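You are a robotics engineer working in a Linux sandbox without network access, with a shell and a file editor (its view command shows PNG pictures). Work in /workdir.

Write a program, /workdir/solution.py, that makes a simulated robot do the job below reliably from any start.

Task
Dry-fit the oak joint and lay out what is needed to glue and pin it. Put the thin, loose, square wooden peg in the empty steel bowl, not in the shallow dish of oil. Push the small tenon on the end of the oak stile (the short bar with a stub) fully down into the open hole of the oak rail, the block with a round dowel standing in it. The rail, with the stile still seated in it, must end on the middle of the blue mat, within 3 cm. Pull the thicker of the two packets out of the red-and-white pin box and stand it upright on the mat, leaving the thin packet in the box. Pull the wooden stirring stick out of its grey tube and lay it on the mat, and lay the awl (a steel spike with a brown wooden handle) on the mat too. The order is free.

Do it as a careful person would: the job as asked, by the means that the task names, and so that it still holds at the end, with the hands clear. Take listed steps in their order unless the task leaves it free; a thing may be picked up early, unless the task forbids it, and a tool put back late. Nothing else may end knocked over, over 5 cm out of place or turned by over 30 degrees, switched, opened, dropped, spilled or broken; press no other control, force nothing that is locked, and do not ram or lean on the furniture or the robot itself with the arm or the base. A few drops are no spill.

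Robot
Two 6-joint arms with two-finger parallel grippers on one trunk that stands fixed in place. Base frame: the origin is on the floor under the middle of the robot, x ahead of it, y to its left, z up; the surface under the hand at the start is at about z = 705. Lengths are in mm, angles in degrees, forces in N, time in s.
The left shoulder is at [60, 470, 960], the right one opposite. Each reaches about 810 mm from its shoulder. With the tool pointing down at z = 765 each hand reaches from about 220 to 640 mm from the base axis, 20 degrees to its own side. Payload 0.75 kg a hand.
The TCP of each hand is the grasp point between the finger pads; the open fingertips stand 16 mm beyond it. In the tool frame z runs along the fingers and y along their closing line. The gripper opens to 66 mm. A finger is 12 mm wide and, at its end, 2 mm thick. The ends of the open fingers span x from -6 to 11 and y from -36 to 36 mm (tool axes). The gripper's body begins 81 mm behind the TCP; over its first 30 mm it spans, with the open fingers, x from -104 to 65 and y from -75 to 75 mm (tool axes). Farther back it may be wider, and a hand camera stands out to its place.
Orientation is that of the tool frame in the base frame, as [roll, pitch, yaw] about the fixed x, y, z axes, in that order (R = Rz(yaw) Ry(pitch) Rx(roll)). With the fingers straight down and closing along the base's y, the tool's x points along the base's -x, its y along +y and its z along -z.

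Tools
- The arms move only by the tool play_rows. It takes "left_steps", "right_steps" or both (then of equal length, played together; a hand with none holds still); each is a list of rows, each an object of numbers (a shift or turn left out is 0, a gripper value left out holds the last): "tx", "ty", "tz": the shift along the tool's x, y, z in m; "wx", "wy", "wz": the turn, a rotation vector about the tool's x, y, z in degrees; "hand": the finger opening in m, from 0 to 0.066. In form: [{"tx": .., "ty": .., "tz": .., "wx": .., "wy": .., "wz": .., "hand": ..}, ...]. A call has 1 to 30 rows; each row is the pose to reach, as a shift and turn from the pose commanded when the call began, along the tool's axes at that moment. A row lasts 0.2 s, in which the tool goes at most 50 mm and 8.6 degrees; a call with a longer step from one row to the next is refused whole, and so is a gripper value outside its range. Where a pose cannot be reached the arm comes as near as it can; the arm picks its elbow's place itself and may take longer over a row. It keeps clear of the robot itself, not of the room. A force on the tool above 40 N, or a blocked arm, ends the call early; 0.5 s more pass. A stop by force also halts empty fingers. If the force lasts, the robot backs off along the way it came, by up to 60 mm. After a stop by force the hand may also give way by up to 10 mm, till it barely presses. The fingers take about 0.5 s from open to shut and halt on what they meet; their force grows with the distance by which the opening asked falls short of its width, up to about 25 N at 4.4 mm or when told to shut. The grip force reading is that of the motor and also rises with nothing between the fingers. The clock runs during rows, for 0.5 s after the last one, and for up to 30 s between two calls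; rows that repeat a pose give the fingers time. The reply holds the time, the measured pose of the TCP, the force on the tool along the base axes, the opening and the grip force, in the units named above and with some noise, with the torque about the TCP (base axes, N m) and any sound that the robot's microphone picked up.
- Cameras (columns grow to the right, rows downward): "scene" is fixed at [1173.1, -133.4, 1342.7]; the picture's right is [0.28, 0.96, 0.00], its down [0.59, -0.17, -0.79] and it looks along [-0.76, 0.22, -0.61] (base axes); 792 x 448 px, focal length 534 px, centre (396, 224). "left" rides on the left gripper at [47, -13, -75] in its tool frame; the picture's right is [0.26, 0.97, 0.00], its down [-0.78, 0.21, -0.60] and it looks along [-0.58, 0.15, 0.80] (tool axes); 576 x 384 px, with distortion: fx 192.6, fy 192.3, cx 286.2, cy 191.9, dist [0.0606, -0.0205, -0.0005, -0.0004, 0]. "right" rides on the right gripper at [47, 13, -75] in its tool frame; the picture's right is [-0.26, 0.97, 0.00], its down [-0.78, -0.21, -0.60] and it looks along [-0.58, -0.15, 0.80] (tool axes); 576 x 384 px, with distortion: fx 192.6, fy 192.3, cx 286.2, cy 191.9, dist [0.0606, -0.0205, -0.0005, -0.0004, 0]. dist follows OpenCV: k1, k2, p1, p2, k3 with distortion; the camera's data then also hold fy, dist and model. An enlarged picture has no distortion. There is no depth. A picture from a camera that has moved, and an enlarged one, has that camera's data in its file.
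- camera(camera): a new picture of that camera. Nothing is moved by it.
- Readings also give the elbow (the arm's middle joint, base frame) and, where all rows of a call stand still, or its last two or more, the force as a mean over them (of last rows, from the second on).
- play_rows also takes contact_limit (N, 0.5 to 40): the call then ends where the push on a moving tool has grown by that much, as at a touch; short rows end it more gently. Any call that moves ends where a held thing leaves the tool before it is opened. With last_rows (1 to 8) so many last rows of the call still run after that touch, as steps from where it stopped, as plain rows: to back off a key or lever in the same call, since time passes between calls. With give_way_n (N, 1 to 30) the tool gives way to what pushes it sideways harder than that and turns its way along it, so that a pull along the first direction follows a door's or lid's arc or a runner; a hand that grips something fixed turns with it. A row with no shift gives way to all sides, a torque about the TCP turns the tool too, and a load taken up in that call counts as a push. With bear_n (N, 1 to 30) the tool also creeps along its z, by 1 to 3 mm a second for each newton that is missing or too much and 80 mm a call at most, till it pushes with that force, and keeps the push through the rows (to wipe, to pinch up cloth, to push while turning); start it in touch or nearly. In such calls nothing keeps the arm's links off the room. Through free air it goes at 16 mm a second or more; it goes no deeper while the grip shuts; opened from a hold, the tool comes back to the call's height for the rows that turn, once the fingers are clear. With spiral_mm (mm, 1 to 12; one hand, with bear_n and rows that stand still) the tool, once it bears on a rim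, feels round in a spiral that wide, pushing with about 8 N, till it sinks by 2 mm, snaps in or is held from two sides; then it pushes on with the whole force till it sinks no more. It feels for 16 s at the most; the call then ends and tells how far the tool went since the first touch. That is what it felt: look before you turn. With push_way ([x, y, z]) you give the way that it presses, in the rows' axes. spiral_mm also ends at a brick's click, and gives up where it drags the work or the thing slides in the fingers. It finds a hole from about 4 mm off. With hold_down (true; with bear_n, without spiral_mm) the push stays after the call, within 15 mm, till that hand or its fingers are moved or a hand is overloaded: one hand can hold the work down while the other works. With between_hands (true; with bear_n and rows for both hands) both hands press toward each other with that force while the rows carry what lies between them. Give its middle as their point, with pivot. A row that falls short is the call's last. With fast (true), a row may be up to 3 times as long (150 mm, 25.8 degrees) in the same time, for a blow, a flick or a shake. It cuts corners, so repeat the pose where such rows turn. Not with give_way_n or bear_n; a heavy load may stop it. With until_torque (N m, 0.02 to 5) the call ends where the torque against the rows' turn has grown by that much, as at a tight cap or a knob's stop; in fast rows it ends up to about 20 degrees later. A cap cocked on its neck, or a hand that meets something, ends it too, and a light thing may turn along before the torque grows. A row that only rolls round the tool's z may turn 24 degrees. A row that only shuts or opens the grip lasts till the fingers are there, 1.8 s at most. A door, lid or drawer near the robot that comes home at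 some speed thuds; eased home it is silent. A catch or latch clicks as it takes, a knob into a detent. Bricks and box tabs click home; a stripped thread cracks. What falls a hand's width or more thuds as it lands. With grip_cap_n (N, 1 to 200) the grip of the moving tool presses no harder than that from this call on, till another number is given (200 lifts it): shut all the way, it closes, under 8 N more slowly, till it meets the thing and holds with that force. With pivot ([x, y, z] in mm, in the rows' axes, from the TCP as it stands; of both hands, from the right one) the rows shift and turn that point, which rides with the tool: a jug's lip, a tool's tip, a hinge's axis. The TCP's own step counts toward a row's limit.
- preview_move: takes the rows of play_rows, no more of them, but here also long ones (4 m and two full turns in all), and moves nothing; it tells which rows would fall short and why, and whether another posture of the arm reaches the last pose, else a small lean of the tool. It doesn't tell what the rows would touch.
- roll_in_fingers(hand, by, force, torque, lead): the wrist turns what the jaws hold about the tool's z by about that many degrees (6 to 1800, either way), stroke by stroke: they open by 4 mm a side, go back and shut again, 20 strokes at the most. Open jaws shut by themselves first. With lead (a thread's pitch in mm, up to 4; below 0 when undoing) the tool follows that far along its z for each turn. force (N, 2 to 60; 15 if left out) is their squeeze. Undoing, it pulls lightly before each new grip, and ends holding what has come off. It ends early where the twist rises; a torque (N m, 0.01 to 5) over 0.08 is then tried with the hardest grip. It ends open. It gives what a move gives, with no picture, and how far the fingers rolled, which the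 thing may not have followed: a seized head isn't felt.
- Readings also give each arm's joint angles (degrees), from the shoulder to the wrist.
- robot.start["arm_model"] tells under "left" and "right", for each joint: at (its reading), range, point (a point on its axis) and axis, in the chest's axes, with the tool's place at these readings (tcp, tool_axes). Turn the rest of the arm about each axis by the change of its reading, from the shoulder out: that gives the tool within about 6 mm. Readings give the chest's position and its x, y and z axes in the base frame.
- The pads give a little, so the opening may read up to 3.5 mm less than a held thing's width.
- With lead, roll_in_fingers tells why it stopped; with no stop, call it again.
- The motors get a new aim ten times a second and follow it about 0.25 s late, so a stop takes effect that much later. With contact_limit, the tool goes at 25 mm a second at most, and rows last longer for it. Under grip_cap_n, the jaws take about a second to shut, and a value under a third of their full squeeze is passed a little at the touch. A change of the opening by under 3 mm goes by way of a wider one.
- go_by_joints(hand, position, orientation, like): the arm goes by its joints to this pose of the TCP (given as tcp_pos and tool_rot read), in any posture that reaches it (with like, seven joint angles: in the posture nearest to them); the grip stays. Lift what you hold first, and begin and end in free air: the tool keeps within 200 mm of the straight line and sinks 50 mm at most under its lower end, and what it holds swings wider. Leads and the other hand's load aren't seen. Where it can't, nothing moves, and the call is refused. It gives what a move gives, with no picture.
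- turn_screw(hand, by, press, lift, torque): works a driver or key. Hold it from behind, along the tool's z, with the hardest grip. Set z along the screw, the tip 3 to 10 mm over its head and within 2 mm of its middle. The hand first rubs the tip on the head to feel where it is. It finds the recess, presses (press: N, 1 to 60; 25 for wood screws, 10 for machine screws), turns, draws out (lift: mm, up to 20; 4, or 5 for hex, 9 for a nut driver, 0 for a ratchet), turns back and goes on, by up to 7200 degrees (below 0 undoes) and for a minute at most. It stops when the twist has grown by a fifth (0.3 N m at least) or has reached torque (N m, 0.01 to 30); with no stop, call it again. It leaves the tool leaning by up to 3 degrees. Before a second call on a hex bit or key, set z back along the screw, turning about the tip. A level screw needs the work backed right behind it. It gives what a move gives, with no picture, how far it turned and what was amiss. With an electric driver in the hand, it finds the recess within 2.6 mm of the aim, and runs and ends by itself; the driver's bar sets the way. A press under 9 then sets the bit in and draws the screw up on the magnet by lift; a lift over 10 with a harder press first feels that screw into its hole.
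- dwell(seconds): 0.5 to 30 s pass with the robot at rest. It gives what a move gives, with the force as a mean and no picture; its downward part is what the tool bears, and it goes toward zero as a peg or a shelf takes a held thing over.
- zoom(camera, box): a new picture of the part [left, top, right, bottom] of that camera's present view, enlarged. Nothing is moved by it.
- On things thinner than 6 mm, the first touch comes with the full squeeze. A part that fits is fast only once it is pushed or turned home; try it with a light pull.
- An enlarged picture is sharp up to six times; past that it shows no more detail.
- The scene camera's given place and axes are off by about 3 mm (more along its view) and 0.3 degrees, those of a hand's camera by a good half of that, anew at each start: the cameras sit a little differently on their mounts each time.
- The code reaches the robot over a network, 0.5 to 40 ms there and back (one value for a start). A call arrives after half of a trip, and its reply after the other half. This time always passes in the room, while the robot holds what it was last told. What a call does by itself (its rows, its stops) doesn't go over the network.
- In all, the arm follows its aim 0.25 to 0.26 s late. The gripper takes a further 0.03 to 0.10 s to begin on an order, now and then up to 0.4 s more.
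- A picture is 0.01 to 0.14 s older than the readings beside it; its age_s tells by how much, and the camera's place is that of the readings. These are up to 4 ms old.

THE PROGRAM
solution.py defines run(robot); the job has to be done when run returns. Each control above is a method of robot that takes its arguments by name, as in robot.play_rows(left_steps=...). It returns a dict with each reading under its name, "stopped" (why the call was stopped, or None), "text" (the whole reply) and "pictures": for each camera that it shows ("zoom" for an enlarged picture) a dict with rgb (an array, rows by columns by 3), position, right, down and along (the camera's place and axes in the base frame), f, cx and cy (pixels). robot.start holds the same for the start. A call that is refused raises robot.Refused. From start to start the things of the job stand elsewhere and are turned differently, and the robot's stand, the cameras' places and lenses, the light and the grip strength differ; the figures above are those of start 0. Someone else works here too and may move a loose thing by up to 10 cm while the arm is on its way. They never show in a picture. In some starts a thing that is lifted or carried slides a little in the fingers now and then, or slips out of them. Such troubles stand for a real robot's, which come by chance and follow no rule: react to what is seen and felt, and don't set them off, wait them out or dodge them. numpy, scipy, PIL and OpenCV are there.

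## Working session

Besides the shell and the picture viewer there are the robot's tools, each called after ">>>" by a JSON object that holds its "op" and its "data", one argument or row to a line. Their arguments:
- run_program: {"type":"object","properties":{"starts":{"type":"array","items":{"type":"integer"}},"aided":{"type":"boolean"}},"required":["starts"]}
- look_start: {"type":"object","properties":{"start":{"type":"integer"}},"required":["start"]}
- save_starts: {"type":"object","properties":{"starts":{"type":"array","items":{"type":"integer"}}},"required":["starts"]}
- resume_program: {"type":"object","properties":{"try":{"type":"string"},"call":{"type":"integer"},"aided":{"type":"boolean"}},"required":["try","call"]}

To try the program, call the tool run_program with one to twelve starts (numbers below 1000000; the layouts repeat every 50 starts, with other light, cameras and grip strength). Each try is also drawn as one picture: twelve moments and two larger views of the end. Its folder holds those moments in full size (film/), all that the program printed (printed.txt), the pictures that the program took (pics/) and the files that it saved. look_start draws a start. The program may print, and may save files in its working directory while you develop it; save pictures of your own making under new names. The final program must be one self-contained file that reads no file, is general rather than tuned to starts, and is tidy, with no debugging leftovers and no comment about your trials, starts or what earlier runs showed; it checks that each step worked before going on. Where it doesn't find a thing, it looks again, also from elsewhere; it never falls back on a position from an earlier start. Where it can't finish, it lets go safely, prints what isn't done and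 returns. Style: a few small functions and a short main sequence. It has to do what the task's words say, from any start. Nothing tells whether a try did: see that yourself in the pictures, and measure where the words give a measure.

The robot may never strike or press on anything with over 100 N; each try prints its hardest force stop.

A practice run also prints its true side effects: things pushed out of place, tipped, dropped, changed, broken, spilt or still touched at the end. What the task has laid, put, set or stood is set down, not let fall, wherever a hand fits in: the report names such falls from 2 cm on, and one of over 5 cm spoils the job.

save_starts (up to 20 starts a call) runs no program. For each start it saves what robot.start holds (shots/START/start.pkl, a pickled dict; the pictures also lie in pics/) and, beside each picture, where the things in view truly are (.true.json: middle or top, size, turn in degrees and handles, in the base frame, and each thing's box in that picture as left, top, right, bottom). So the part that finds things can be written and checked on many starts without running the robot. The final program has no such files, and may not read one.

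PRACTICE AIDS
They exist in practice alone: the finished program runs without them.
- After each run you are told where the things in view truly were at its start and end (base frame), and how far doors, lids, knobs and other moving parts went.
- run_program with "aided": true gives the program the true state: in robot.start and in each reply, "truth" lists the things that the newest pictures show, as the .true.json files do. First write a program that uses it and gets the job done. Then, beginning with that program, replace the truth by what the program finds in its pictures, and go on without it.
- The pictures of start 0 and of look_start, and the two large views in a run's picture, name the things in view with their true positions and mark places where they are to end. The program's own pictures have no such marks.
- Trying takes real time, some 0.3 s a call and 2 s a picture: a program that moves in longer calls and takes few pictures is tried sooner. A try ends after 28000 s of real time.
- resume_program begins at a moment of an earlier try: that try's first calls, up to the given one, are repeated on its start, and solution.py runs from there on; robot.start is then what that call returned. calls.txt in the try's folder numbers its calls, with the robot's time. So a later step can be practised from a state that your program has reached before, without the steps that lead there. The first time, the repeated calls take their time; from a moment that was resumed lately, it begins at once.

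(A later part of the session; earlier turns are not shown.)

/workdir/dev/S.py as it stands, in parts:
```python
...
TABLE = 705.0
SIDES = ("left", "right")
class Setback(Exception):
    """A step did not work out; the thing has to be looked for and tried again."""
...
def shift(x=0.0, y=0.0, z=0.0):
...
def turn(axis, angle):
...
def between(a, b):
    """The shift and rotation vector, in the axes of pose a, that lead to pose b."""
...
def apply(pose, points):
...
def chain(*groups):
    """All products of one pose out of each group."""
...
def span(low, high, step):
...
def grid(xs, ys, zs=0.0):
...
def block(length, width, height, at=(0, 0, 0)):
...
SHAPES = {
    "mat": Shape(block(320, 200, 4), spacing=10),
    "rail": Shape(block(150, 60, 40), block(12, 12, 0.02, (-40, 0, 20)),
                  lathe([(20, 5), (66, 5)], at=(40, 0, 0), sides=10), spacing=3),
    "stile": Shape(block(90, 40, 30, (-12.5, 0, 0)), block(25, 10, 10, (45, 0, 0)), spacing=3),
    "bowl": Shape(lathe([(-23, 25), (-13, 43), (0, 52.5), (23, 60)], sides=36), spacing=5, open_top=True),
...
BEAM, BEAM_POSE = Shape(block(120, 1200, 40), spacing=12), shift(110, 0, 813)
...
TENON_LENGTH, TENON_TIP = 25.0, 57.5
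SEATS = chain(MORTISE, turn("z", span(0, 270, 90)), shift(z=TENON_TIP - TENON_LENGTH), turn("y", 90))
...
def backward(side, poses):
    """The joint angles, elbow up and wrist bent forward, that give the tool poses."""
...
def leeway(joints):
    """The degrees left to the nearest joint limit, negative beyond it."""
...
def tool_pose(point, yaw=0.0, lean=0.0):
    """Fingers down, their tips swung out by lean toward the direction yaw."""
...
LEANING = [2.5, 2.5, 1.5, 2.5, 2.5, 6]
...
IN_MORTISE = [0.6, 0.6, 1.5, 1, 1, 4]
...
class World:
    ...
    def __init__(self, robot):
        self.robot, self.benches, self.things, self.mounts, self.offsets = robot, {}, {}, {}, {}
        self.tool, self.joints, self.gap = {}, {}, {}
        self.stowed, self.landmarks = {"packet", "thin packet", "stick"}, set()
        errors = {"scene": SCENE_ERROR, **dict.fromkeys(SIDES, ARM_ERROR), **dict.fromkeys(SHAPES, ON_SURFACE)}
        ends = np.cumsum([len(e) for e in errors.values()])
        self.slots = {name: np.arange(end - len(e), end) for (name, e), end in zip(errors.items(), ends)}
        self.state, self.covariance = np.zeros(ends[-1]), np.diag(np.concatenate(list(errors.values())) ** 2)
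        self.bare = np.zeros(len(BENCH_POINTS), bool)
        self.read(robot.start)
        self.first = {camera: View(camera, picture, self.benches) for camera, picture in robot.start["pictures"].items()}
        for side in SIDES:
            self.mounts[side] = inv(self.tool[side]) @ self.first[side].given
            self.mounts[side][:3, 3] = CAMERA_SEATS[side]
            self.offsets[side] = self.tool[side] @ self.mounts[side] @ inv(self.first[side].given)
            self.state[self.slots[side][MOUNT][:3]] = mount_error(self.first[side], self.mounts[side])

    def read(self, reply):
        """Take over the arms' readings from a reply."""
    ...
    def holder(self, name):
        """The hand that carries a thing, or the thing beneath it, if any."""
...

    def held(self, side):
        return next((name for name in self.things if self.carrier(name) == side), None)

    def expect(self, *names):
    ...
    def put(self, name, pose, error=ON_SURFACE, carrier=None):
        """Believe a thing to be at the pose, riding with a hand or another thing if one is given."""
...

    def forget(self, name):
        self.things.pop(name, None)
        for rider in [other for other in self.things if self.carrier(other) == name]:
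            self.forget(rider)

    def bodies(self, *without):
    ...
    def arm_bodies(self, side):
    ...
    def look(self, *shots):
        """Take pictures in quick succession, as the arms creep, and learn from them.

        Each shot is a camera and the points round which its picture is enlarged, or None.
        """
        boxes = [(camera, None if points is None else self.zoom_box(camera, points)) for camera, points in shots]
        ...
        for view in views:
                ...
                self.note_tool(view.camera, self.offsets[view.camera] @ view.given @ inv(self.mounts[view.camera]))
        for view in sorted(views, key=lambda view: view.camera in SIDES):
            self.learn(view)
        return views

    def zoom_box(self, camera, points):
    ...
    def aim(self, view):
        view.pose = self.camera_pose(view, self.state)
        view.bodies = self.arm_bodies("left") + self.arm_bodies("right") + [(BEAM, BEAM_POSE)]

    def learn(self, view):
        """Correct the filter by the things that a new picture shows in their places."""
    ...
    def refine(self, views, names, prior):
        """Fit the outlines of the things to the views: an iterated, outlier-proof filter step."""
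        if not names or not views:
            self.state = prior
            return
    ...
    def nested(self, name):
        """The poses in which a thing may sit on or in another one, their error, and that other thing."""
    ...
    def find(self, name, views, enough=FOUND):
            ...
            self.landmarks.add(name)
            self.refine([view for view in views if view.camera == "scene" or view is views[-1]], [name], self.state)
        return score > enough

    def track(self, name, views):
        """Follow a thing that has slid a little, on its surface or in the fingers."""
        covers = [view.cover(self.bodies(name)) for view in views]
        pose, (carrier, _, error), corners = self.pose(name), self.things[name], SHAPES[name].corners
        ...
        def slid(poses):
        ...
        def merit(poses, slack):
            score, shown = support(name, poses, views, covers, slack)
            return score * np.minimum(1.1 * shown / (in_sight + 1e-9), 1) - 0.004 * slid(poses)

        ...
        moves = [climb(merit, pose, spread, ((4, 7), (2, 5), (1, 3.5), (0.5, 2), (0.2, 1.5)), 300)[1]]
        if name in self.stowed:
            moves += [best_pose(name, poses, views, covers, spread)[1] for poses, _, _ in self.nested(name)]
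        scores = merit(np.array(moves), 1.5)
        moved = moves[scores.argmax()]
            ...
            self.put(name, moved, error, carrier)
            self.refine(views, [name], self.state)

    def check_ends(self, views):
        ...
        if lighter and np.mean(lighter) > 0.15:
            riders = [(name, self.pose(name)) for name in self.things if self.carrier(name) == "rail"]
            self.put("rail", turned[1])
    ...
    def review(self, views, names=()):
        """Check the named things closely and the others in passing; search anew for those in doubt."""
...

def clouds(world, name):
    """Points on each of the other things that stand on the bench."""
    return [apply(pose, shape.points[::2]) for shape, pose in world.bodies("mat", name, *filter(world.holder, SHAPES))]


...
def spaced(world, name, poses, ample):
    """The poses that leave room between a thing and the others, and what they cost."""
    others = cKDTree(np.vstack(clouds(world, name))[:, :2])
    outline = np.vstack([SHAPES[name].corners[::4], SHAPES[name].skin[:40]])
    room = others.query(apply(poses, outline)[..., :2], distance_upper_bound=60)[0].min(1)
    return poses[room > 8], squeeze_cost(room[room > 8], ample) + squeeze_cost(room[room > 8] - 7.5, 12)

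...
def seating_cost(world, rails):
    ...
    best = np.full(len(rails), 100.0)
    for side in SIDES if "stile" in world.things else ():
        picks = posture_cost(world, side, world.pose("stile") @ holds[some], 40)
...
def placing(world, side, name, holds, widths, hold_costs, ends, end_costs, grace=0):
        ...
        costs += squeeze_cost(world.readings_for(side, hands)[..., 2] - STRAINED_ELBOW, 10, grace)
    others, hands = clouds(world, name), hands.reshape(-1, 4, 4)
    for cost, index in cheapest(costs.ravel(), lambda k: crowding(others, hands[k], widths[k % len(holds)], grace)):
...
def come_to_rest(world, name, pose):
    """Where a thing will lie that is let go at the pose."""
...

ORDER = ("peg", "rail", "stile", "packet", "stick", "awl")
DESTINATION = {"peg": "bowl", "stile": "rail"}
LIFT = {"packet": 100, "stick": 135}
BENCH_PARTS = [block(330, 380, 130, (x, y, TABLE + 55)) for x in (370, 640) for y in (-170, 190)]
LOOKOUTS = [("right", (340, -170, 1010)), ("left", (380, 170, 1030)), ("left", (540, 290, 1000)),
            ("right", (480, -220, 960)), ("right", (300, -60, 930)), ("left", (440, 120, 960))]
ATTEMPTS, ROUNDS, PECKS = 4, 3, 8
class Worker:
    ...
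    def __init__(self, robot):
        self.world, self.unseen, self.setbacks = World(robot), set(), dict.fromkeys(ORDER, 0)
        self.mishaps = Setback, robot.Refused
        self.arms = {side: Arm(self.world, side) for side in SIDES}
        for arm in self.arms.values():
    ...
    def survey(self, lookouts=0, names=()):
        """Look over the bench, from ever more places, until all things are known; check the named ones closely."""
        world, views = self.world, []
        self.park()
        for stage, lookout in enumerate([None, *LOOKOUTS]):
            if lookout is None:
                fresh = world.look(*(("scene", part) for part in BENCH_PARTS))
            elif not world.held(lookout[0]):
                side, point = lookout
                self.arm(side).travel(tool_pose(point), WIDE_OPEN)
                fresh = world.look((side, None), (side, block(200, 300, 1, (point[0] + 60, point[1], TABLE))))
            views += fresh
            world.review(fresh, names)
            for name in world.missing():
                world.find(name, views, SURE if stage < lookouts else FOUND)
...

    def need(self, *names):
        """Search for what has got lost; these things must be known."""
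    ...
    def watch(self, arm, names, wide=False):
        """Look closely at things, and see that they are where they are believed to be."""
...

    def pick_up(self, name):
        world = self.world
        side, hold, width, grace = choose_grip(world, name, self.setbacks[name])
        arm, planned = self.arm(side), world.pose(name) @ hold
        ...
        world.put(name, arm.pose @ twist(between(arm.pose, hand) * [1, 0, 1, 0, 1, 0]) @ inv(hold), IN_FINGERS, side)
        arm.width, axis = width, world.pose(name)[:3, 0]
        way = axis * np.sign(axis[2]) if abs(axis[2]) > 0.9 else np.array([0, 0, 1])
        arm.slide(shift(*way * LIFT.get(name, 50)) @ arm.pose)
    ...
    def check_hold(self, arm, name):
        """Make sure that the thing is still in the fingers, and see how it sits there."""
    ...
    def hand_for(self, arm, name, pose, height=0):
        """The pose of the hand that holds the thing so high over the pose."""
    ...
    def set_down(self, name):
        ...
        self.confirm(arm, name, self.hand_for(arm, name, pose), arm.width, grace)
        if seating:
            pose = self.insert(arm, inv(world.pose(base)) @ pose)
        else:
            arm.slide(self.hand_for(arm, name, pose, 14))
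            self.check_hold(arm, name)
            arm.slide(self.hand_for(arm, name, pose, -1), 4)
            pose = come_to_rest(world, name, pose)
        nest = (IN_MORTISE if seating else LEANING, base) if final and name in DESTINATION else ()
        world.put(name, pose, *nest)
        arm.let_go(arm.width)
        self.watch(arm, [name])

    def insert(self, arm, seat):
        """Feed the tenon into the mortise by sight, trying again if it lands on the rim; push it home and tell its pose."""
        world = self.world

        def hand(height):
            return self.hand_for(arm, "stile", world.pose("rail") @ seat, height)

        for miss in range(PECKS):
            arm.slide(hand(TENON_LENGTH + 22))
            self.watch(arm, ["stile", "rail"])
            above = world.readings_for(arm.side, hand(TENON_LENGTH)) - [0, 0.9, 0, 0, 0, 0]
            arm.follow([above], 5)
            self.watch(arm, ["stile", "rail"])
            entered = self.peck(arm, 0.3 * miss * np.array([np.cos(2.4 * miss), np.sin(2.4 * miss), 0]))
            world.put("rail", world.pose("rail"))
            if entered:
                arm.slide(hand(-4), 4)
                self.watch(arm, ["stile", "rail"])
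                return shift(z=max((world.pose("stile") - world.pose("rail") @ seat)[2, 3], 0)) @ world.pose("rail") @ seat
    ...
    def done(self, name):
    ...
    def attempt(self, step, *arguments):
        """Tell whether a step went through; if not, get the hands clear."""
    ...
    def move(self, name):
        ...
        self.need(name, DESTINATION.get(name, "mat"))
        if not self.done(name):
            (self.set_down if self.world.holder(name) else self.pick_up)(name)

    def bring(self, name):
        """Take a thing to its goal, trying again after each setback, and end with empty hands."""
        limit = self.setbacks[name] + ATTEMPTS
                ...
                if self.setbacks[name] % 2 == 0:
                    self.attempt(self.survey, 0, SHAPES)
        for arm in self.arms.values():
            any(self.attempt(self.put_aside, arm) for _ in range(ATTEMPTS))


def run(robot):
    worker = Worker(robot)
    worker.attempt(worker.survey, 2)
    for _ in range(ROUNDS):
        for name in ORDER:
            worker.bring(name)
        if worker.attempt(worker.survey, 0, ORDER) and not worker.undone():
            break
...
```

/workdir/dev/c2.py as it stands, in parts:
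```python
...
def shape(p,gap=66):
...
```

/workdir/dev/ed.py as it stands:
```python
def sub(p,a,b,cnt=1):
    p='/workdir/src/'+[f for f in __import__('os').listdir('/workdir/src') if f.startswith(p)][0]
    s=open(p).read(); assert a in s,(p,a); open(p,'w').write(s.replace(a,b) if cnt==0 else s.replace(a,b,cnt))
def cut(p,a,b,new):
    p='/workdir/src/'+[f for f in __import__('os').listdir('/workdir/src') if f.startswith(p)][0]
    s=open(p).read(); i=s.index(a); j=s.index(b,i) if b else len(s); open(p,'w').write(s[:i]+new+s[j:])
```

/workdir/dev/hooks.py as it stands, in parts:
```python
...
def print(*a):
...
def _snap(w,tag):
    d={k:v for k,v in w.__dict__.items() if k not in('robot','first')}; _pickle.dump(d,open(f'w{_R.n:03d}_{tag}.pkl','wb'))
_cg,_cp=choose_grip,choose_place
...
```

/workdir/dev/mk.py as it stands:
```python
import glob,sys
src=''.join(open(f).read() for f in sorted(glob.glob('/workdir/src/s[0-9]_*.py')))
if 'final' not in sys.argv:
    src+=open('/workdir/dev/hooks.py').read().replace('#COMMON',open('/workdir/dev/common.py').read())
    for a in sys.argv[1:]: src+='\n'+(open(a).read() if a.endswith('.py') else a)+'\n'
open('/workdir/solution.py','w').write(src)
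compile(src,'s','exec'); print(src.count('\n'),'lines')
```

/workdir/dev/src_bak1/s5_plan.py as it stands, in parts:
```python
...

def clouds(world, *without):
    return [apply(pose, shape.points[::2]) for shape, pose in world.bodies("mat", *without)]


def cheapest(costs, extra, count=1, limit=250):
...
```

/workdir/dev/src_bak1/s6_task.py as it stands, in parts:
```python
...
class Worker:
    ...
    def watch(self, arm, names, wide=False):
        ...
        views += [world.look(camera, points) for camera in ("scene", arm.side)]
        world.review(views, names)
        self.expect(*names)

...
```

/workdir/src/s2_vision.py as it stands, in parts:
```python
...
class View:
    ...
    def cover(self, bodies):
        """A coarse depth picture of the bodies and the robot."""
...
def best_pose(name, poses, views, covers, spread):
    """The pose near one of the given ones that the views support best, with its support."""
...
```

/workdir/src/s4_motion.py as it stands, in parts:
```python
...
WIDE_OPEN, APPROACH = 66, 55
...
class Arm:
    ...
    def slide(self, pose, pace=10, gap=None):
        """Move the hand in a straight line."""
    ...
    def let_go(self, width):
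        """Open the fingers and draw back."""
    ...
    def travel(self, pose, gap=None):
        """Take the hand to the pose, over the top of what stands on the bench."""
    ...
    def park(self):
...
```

```bash
cd /workdir/dev; cat > e_tmp.py <<'EOF'
from ed import *
# ---- stale views
sub('s3','''        for view in sorted(views, key=lambda view: view.camera in SIDES):
            self.learn(view)
        return views
''','''        self.latest = views
        for view in sorted(views, key=lambda view: view.camera in SIDES):
            self.learn(view)
        return views
''')
sub('s3','''        self.tool, self.joints, self.gap = {}, {}, {}
''','''        self.tool, self.joints, self.gap, self.latest = {}, {}, {}, []
''')
sub('s3','''        if not names or not views:
''','''        views = [view for view in views if view.camera == "scene" or view in self.latest]
        if not names or not views:
''')
sub('s3','''self.refine([view for view in views if view.camera == "scene" or view is views[-1]], [name], self.state)''','''self.refine(views, [name], self.state)''')
# ---- track
cut('s3','    def track(self, name, views):','        covers = [view.cover(self.bodies(name))','''    def nearby(self, name):
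        """The poses round its believed one that a thing could have on what it stands on."""
        pose, carrier = self.pose(name), self.carrier(name)
        nests = [poses for poses, _, base in self.nested(name) if base == carrier]
        if nests:
            return nests[0]
        middle, offsets = shift(*pose[:3, 3]), span(-42, 42, 6)
        return chain(middle, grid(offsets, offsets), turn("z", span(0, 350, 10)), inv(middle) @ pose)

    def track(self, name, views):
        """Search closely for a thing that has slid in the fingers, or isn't quite where it was believed to be."""
''')
sub('s3','- 0.004 * slid(poses)','- 0.004 * np.minimum(slid(poses), 20)')
sub('s3','''        if name in self.stowed:
            moves += [best_pose(name, poses, views, covers, spread)[1] for poses, _, _ in self.nested(name)]
''','''        if not self.holder(name):
            moves.append(best_pose(name, self.nearby(name), views, covers, spread)[1])
''')
sub('s3','''    def forget(self, name):
        self.things.pop(name, None)
        for rider in [other for other in self.things if self.carrier(other) == name]:
''','''    def forget(self, name):
        self.things.pop(name, None)
        for rider in self.riders(name):
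''')
sub('s3','''    def held(self, side):
        return next((name for name in self.things if self.carrier(name) == side), None)
''','''    def riders(self, carrier):
        return [name for name in self.things if self.carrier(name) == carrier]

    def held(self, side):
        return next(iter(self.riders(side)), None)
''')
sub('s3','''riders = [(name, self.pose(name)) for name in self.things if self.carrier(name) == "rail"]''','''riders = [(name, self.pose(name)) for name in self.riders("rail")]''')
# ---- planning
sub('s5','''def clouds(world, name):
    """Points on each of the other things that stand on the bench."""
    return [apply(pose, shape.points[::2]) for shape, pose in world.bodies("mat", name, *filter(world.holder, SHAPES))]
''','''def clouds(world, *without):
    """Points on each of the other things that stand on the bench."""
    return [apply(pose, shape.points[::2]) for shape, pose in world.bodies("mat", *without, *filter(world.holder, SHAPES))]
''')
sub('s5','''cKDTree(np.vstack(clouds(world, name))[:, :2])''','''cKDTree(np.vstack(clouds(world, name, *world.riders(name)))[:, :2])''')
sub('s5','''    return poses[room > 8], squeeze''','''    if room.max() <= 8:
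        raise Setback(f"there is no room for the {name}")
    return poses[room > 8], squeeze''')
sub('s5','''others, hands = clouds(world, name), hands.reshape(-1, 4, 4)''','''others, hands = clouds(world, name, *world.riders(name)), hands.reshape(-1, 4, 4)''')
sub('s5','''for side in SIDES if "stile" in world.things else ():''','''for side in SIDES if "stile" in world.things and world.carrier("stile") != "rail" else ():''')
# ---- task
sub('s6','''ORDER = ("peg", "rail", "stile", "packet", "stick", "awl")
''','''JOINERY, SUPPLIES = ("peg", "rail", "stile"), ("packet", "stick", "awl")
ORDER = JOINERY + SUPPLIES
''')
sub('s6','("right", (340, -170, 1010))','("right", (290, -150, 1020))')
sub('s6','''            world.review(fresh, names)
''','''            world.review(views, names)
''')
sub('s6','''        self.mishaps = Setback, robot.Refused
''','''        self.mishaps = Setback, robot.Refused, ValueError
''')
sub('s6','''    def pick_up(self, name):
        world = self.world
        side,''','''    def take_hold(self, name):
        """Grip a thing where it is, and tell the arm that holds it."""
        world = self.world
        if name != "peg" and name in JOINERY and world.carrier("peg") == "rail":
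            raise Setback("the peg still lies on the rail")
        side,''')
sub('s6','''        arm.width, axis = width, world.pose(name)[:3, 0]
        way = axis''','''        arm.width = width
        return arm

    def pick_up(self, name):
        arm, axis = self.take_hold(name), self.world.pose(name)[:3, 0]
        way = axis''')
sub('s6','''        if seating:
            pose = self.insert(arm, inv(world.pose(base)) @ pose)
        else:
            arm.slide(self.hand_for(arm, name, pose, 14))
            self.check_hold(arm, name)
            arm.slide(self.hand_for(arm, name, pose, -1), 4)
            pose = come_to_rest(world, name, pose)
        nest = (IN_MORTISE if seating else LEANING, base) if final and name in DESTINATION else ()
        world.put(name, pose, *nest)
        arm.let_go(arm.width)
        self.watch(arm, [name])

    def insert(self, arm, seat):
        """Feed the tenon into the mortise by sight, trying again if it lands on the rim; push it home and tell its pose."""
''','''        if seating:
            self.insert(arm, inv(world.pose(base)) @ pose)
            self.push_home(arm)
        else:
            arm.slide(self.hand_for(arm, name, pose, 14))
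            self.check_hold(arm, name)
            arm.slide(self.hand_for(arm, name, pose, -1), 4)
            self.release(arm, name, come_to_rest(world, name, pose), *(LEANING, base) * (final and name == "peg"))

    def release(self, arm, name, *whereabouts):
        """Let go of a thing, and see how it has come to lie."""
        self.world.put(name, *whereabouts)
        arm.let_go(arm.width)
        self.watch(arm, [name])

    def push_home(self, arm):
        """Push the held stile, whose tenon is in the mortise, down on to the rail, and let go."""
        world = self.world
        seat = min(SEATS, key=lambda seat: norm(between(world.pose("rail") @ seat, world.pose("stile"))))
        arm.slide(self.hand_for(arm, "stile", world.pose("rail") @ seat, -4), 4)
        self.watch(arm, ["stile", "rail"])
        seat = world.pose("rail") @ seat
        self.release(arm, "stile", shift(z=max((world.pose("stile") - seat)[2, 3], 0)) @ seat, IN_MORTISE, "rail")

    def insert(self, arm, seat):
        """Feed the tenon into the mortise by sight, trying again if it lands on the rim."""
''')
cut('s6','''                arm.slide(hand(-4), 4)
''','''        arm.slide(hand(TENON_LENGTH + 22))
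        raise''','''                return
''')
cut('s6','''        if not self.done(name):
            (self.set_down if''','''    def bring(''','''        if self.world.holder(name):
            self.set_down(name)
        elif self.done(name):
            return
        elif name == "stile" and self.world.carrier(name) == "rail":
            self.push_home(self.take_hold(name))
        else:
            self.pick_up(name)

''')
sub('s6','''        """Take a thing to its goal, trying again after each setback, and end with empty hands."""''','''        """Take a thing to its goal, trying again after each setback; end with empty hands and tell whether it is there."""''')
sub('s6','''self.attempt(self.survey, 0, SHAPES)''','''self.attempt(self.survey, 2, SHAPES)''')
sub('s6','''            any(self.attempt(self.put_aside, arm) for _ in range(ATTEMPTS))
''','''            any(self.attempt(self.put_aside, arm) for _ in range(ATTEMPTS))
        return self.done(name)
''')
cut('s6','''    worker.attempt(worker.survey, 2)
''','''        if worker.attempt(worker.survey, 0, ORDER)''','''    worker.attempt(worker.survey, 2, SHAPES)
    for rounds_left in reversed(range(ROUNDS)):
        for name in (*JOINERY, "rail", *SUPPLIES):
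            if not worker.bring(name) and name in JOINERY and rounds_left:
                break
''')
EOF
python3 e_tmp.py; cat >> hooks.py <<'EOF'
EOF
python3 mk.py; python3 - <<'EOF'
from tools import *
for s,p in LOOKOUTS: q=backward(s,tool_pose(p)); print(s,p,q,leeway(q))
EOF
```

```text
1629 lines
right (290, -150, 1020) [54.3  6.9 89.  -0.  84.1 54.3] 35.903131744102495
left (380, 170, 1030) [43.2 15.6 74.9 -0.  89.4 43.2] 30.568056714298095
left (540, 290, 1000) [20.6 32.9 53.2 -0.  93.9 20.6] 26.08715723351152
right (480, -220, 960) [30.8 27.4 70.1 -0.  82.5 30.8] 37.46735136222814
right (300, -60, 930) [59.7 25.8 78.6 -0.  75.7 59.7] 42.729844249691965
left (440, 120, 960) [42.6 33.9 59.1 -0.  87.  42.6] 33.03085156671146
```

```bash
cd /workdir/dev; cat > e_tmp.py <<'EOF'
from ed import *
sub('s3','''        view.bodies = self.arm_bodies("left") + self.arm_bodies("right") + [(BEAM, BEAM_POSE)]
''','''        if view in self.latest:
            view.bodies = self.arm_bodies("left") + self.arm_bodies("right") + [(BEAM, BEAM_POSE)]
''')
sub('s6','''                    self.attempt(self.survey, 2, SHAPES)
''','''                    self.attempt(self.look_anew, name)
''')
sub('s6','''    def need(self, *names):''','''    def look_anew(self, name):
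        """Doubt all that is believed, and search for the thing from scratch unless it is in a hand."""
        if not self.world.holder(name):
            self.world.forget(name)
        self.survey(2, SHAPES)

    def need(self, *names):''')
sub('s6','''            self.release(arm, name, come_to_rest(world, name, pose), *(LEANING, base) * (final and name == "peg"))
''','''            nest = (LEANING, base) if final and name == "peg" else ()
            self.release(arm, name, come_to_rest(world, name, pose), *nest)
''')
sub('s6','''        world, views = self.world, []
        self.park()
        for stage, lookout in enumerate([None, *LOOKOUTS]):
            if lookout is None:
                fresh = world.look(*(("scene", part) for part in BENCH_PARTS))
            elif not world.held(lookout[0]):
                side, point = lookout
                self.arm(side).travel(tool_pose(point), WIDE_OPEN)
                fresh = world.look((side, None), (side, block(200, 300, 1, (point[0] + 60, point[1], TABLE))))
            views += fresh
''','''        world, views = self.world, []
        self.park()
        for stage, (side, point) in enumerate([(None, None), *LOOKOUTS]):
            if side is None:
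                views += world.look(*(("scene", part) for part in BENCH_PARTS))
            elif not world.held(side):
                self.arm(side).travel(tool_pose(point), WIDE_OPEN)
                views += world.look((side, None), (side, block(200, 300, 1, (point[0] + 60, point[1], TABLE))))
''')
sub('s3','''        views = [view for view in views if view.camera == "scene" or view in self.latest]''','''        views = [view for view in views if view.camera == "scene" or view in self.latest]''')
EOF
python3 e_tmp.py; sed -i "s/if k not in('robot','first')/if k not in('robot','first','latest')/" hooks.py; python3 mk.py
```

```text
1635 lines
```

>>> {"op": "run_program", "data": {
  "starts": [62,72,61],
  "aided": true
}}

```text
start 62: the program ran to its end; ended at 598 s after 320 calls; force stops 0; side effects: none; picture: runs/020_start62/film.png
truly, at the start (base frame, mm): square oak peg middle [269.0, -86.0, 750.0], turned -86.0 degrees; steel parts dish middle [433.0, 162.0, 728.0], turned -168.0 degrees; tenoned oak stile middle [322.0, -180.0, 720.0], turned -90.0 degrees; rail mortise top [280.0, -97.0, 717.0], turned -90.0 degrees; dowelled oak rail middle [280.0, -57.0, 725.0], turned -90.0 degrees; top side of the mat top [580.0, -110.0, 709.0], turned -90.0 degrees; thick pin packet middle [578.0, 164.0, 752.0], turned -90.0 degrees; stirring stick middle [435.0, 290.0, 808.0], turned -90.0 degrees; marking awl middle [636.0, 394.0, 725.0], turned -7.0 degrees; tight dowel middle [280.0, -17.0, 761.0], slid to 0.0 (shut 0.0, open 20.0); stick holder middle [420.0, 290.0, 760.0], turned -90.0 degrees; thin pin packet middle [610.0, 125.0, 763.0], turned -90.0 degrees; panel pin box middle [590.0, 150.0, 742.0], turned -90.0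 degrees
truly, at the end (base frame, mm): square oak peg middle [433.0, 163.0, 717.0], turned -136.0 degrees; steel parts dish middle [433.0, 162.0, 728.0], turned -168.0 degrees; tenoned oak stile middle [565.0, -143.0, 781.0], turned 150.0 degrees; rail mortise top [563.0, -143.0, 721.0], turned -120.0 degrees; dowelled oak rail middle [583.0, -109.0, 729.0], turned -120.0 degrees; thick pin packet middle [528.0, -8.0, 752.0], turned -150.0 degrees; stirring stick middle [502.0, -149.0, 712.0], turned 0.0 degrees; marking awl middle [602.0, -240.0, 729.0], turned -91.0 degrees; stick holder middle [421.0, 290.0, 760.0], turned -90.0 degrees
truly, parts that move: tight dowel slides from 0 (shut) to 20 (open) mm: 0 at the start, 0 to 0 on the way, 0 at the end; abrasives drawer slides from 0 (shut) to 380 (open) mm: 0 at the start, 0 to 0 on the way, 0 at the end; marking drawer slides from 0 (shut) to 380 (open) mm: 0 at the start, 0 to 0 on the way, 0 at the end; sander switch turns from -12 (shut) to 12 (open) degrees: -12 at the start, -12 to -12 on the way, -12 at the end; tapes drawer slides from 0 (shut) to 380 (open) mm: 0 at the start, 0 to 0 on the way, 0 at the end; moisture meter key slides from 0 (shut) to 2 (open) mm: -0 at the start, -0 to -0 on the way, -0 at the end
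calls 320 sim 597.8 cpu 309

start 72: the program ran to its end; ended at 654 s after 335 calls; force stops 0; side effects: none; picture: runs/020_start72/film.png
truly, at the start (base frame, mm): square oak peg middle [484.0, -170.0, 750.0], turned -86.0 degrees; steel parts dish middle [377.0, 132.0, 728.0], turned -131.0 degrees; tenoned oak stile middle [372.0, -180.0, 720.0], turned -90.0 degrees; rail mortise top [495.0, -181.0, 717.0], turned -90.0 degrees; dowelled oak rail middle [495.0, -141.0, 725.0], turned -90.0 degrees; top side of the mat top [630.0, -110.0, 709.0], turned -90.0 degrees; thick pin packet middle [628.0, 164.0, 752.0], turned -90.0 degrees; stirring stick middle [485.0, 290.0, 808.0], turned -90.0 degrees; marking awl middle [692.0, 321.0, 725.0], turned -132.0 degrees; stick holder middle [470.0, 290.0, 760.0], turned -90.0 degrees; tight dowel middle [495.0, -101.0, 761.0], slid to 0.0 (shut 0.0, open 20.0); thin pin packet middle [660.0, 125.0, 763.0], turned -90.0 degrees; panel pin box middle [640.0, 150.0, 742.0], turned -90.0 degrees; non-slip mat middle [630.0, -110.0, 707.0], turned -90.0 degrees
truly, at the end (base frame, mm): square oak peg middle [377.0, 133.0, 717.0], turned -31.0 degrees; steel parts dish middle [378.0, 132.0, 728.0], turned -131.0 degrees; tenoned oak stile middle [613.0, -145.0, 781.0], turned 60.0 degrees; rail mortise top [612.0, -146.0, 721.0], turned -120.0 degrees; dowelled oak rail middle [632.0, -111.0, 729.0], turned -120.0 degrees; top side of the mat top [631.0, -111.0, 709.0], turned -90.0 degrees; thick pin packet middle [581.0, -13.0, 752.0], turned -150.0 degrees; stirring stick middle [629.0, -231.0, 712.0], turned -75.0 degrees; marking awl middle [561.0, -128.0, 729.0], turned 179.0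 degrees; stick holder middle [470.0, 290.0, 760.0], turned -90.0 degrees
truly, parts that move: tight dowel slides from 0 (shut) to 20 (open) mm: 0 at the start, 0 to 0 on the way, 0 at the end; abrasives drawer slides from 0 (shut) to 380 (open) mm: 0 at the start, 0 to 0 on the way, 0 at the end; marking drawer slides from 0 (shut) to 380 (open) mm: 0 at the start, 0 to 0 on the way, 0 at the end; tapes drawer slides from 0 (shut) to 380 (open) mm: 0 at the start, 0 to 0 on the way, 0 at the end; sander switch turns from -12 (shut) to 12 (open) degrees: -12 at the start, -12 to -12 on the way, -12 at the end; moisture meter key slides from 0 (shut) to 2 (open) mm: -0 at the start, -0 to -0 on the way, -0 at the end
calls 335 sim 653.5 cpu 341

start 61: the program ran to its end; ended at 684 s after 353 calls; force stops 0; side effects: none; picture: runs/020_start61/film.png
truly, at the start (base frame, mm): square oak peg middle [373.0, -78.0, 750.0], turned -86.0 degrees; steel parts dish middle [352.0, 103.0, 728.0], turned 174.0 degrees; tenoned oak stile middle [322.0, -230.0, 720.0], turned -90.0 degrees; rail mortise top [384.0, -89.0, 717.0], turned -90.0 degrees; dowelled oak rail middle [384.0, -49.0, 725.0], turned -90.0 degrees; top side of the mat top [580.0, -160.0, 709.0], turned -90.0 degrees; thick pin packet middle [578.0, 114.0, 752.0], turned -90.0 degrees; stirring stick middle [435.0, 240.0, 808.0], turned -90.0 degrees; marking awl middle [573.0, 223.0, 725.0], turned -77.0 degrees; tight dowel middle [384.0, -9.0, 761.0], slid to 0.0 (shut 0.0, open 20.0); stick holder middle [420.0, 240.0, 760.0], turned -90.0 degrees; thin pin packet middle [610.0, 75.0, 763.0], turned -90.0 degrees; panel pin box middle [590.0, 100.0, 742.0], turned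 -90.0 degrees; non-slip mat middle [580.0, -160.0, 707.0], turned -90.0 degrees
truly, at the end (base frame, mm): square oak peg middle [353.0, 104.0, 717.0], turned -28.0 degrees; steel parts dish middle [353.0, 104.0, 728.0], turned 174.0 degrees; tenoned oak stile middle [561.0, -192.0, 781.0], turned 60.0 degrees; rail mortise top [560.0, -193.0, 721.0], turned -120.0 degrees; dowelled oak rail middle [580.0, -158.0, 729.0], turned -120.0 degrees; top side of the mat top [580.0, -160.0, 709.0], turned -90.0 degrees; thick pin packet middle [529.0, -61.0, 752.0], turned -150.0 degrees; stirring stick middle [609.0, -219.0, 712.0], turned -30.0 degrees; marking awl middle [649.0, -240.0, 729.0], turned -15.0 degrees; stick holder middle [421.0, 240.0, 760.0], turned -90.0 degrees
truly, parts that move: tight dowel slides from 0 (shut) to 20 (open) mm: 0 at the start, 0 to 0 on the way, 0 at the end; abrasives drawer slides from 0 (shut) to 380 (open) mm: 0 at the start, 0 to 0 on the way, 0 at the end; tapes drawer slides from 0 (shut) to 380 (open) mm: 0 at the start, 0 to 0 on the way, 0 at the end; sander switch turns from -12 (shut) to 12 (open) degrees: -12 at the start, -12 to -12 on the way, -12 at the end; moisture meter key slides from 0 (shut) to 2 (open) mm: -0 at the start, -0 to -0 on the way, -0 at the end
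calls 353 sim 683.7 cpu 363
```

```bash
cd /workdir/dev; cat > health.py <<'EOF'
import sys,re,glob,numpy as np
for d in sorted(sum((glob.glob(f'/workdir/runs/{p}*') for p in sys.argv[1:]),[])):
    L=open(d+'/dbg.txt').read().splitlines(); ref=np.zeros(3); bad={}; notes=[]; pk=''; low={}
    for l in L:
        m=re.match(r'\[(\d+) ',l)
        if not m: continue
        n=int(m[1])
        if ' look ' in l:
            E={a:(float(s),float(sh),np.array(e.split(),float)) for a,s,sh,e in re.findall(r'(\w+) ?:([\d.]+)/([\d.]+)\[([^\]]*)\]',l)}
            if 'mat' in E and E['mat'][0]>.7: ref=E['mat'][2]
            for a,(s,sh,e) in E.items():
                k=np.linalg.norm(e-ref)
                if k>7: bad.setdefault(a,[]).append((n,round(k)))
        elif 'PRINT' in l and 'calls' not in l: notes.append(f'{n}:'+l.split('PRINT ')[1].replace('the ','')[:75])
        elif 'PECK' in l: pk+='+' if 'True' in l else '-'
        elif 'DOUBTED' in l: notes.append(f'{n}:DOUBT')
        elif 'PLACE' in l and 'False' in l: low[l.split()[3]]=1
    print(d.split('/')[-1],'peck',pk,'stop',list(low),{a:f'{v[0][0]}-{v[-1][0]}x{len(v)} max{max(k for _,k in v)}' for a,v in bad.items()},'|',' | '.join(notes))
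EOF
python3 health.py 018 019_start5 019_start64 019_start69 019_start70 020
```

```text
018_start106 peck + stop ['stick', 'awl'] {'bowl': '52-112x8 max7', 'peg': '145-198x8 max10', 'stick': '228-228x2 max7', 'awl': '274-274x2 max12'} | 178:stick has moved
018_start109 peck + stop ['stick', 'awl'] {} | 
018_start66 peck + stop ['peg', 'stick', 'awl'] {} | 
018_start67 peck + stop ['stile', 'packet'] {'packe': '18-263x26 max40'} | 162:no arm can take packet | 163:no arm can take packet | 163:no arm can take packet | 163:no arm can take packet | 218:fingers missed awl
019_start53 peck --+ stop ['stick', 'awl'] {} | 
019_start57 peck + stop ['stick', 'awl'] {'rail': '59-59x2 max80'} | 59:rail has moved | 161:left arm was stopped: stopped in row 9 (left hand): held thing left tool; c | 182:left arm was stopped: stopped in row 11 (left hand): held thing left tool; 
019_start64 peck + stop ['stick', 'awl'] {'stick': '224-224x2 max69'} | 224:stick isn't to be seen
019_start69 peck + stop ['stick', 'awl'] {} | 
019_start70 peck + stop ['stick', 'awl'] {'awl': '303-303x1 max9'} | 
020_start61 peck + stop ['stick', 'awl'] {'stick': '209-225x9 max23', 'awl': '247-262x5 max46'} | 215:hand no longer fits at stick | 249:left arm was stopped: stopped in row 1 (left hand): held thing left tool; c | 262:awl has moved
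020_start62 peck + stop ['stick', 'awl'] {} | 
020_start72 peck + stop ['stick', 'awl'] {'rail': '70-119x7 max63', 'stile': '110-116x4 max10'} | 110:rail has moved | 119:rail has moved
```

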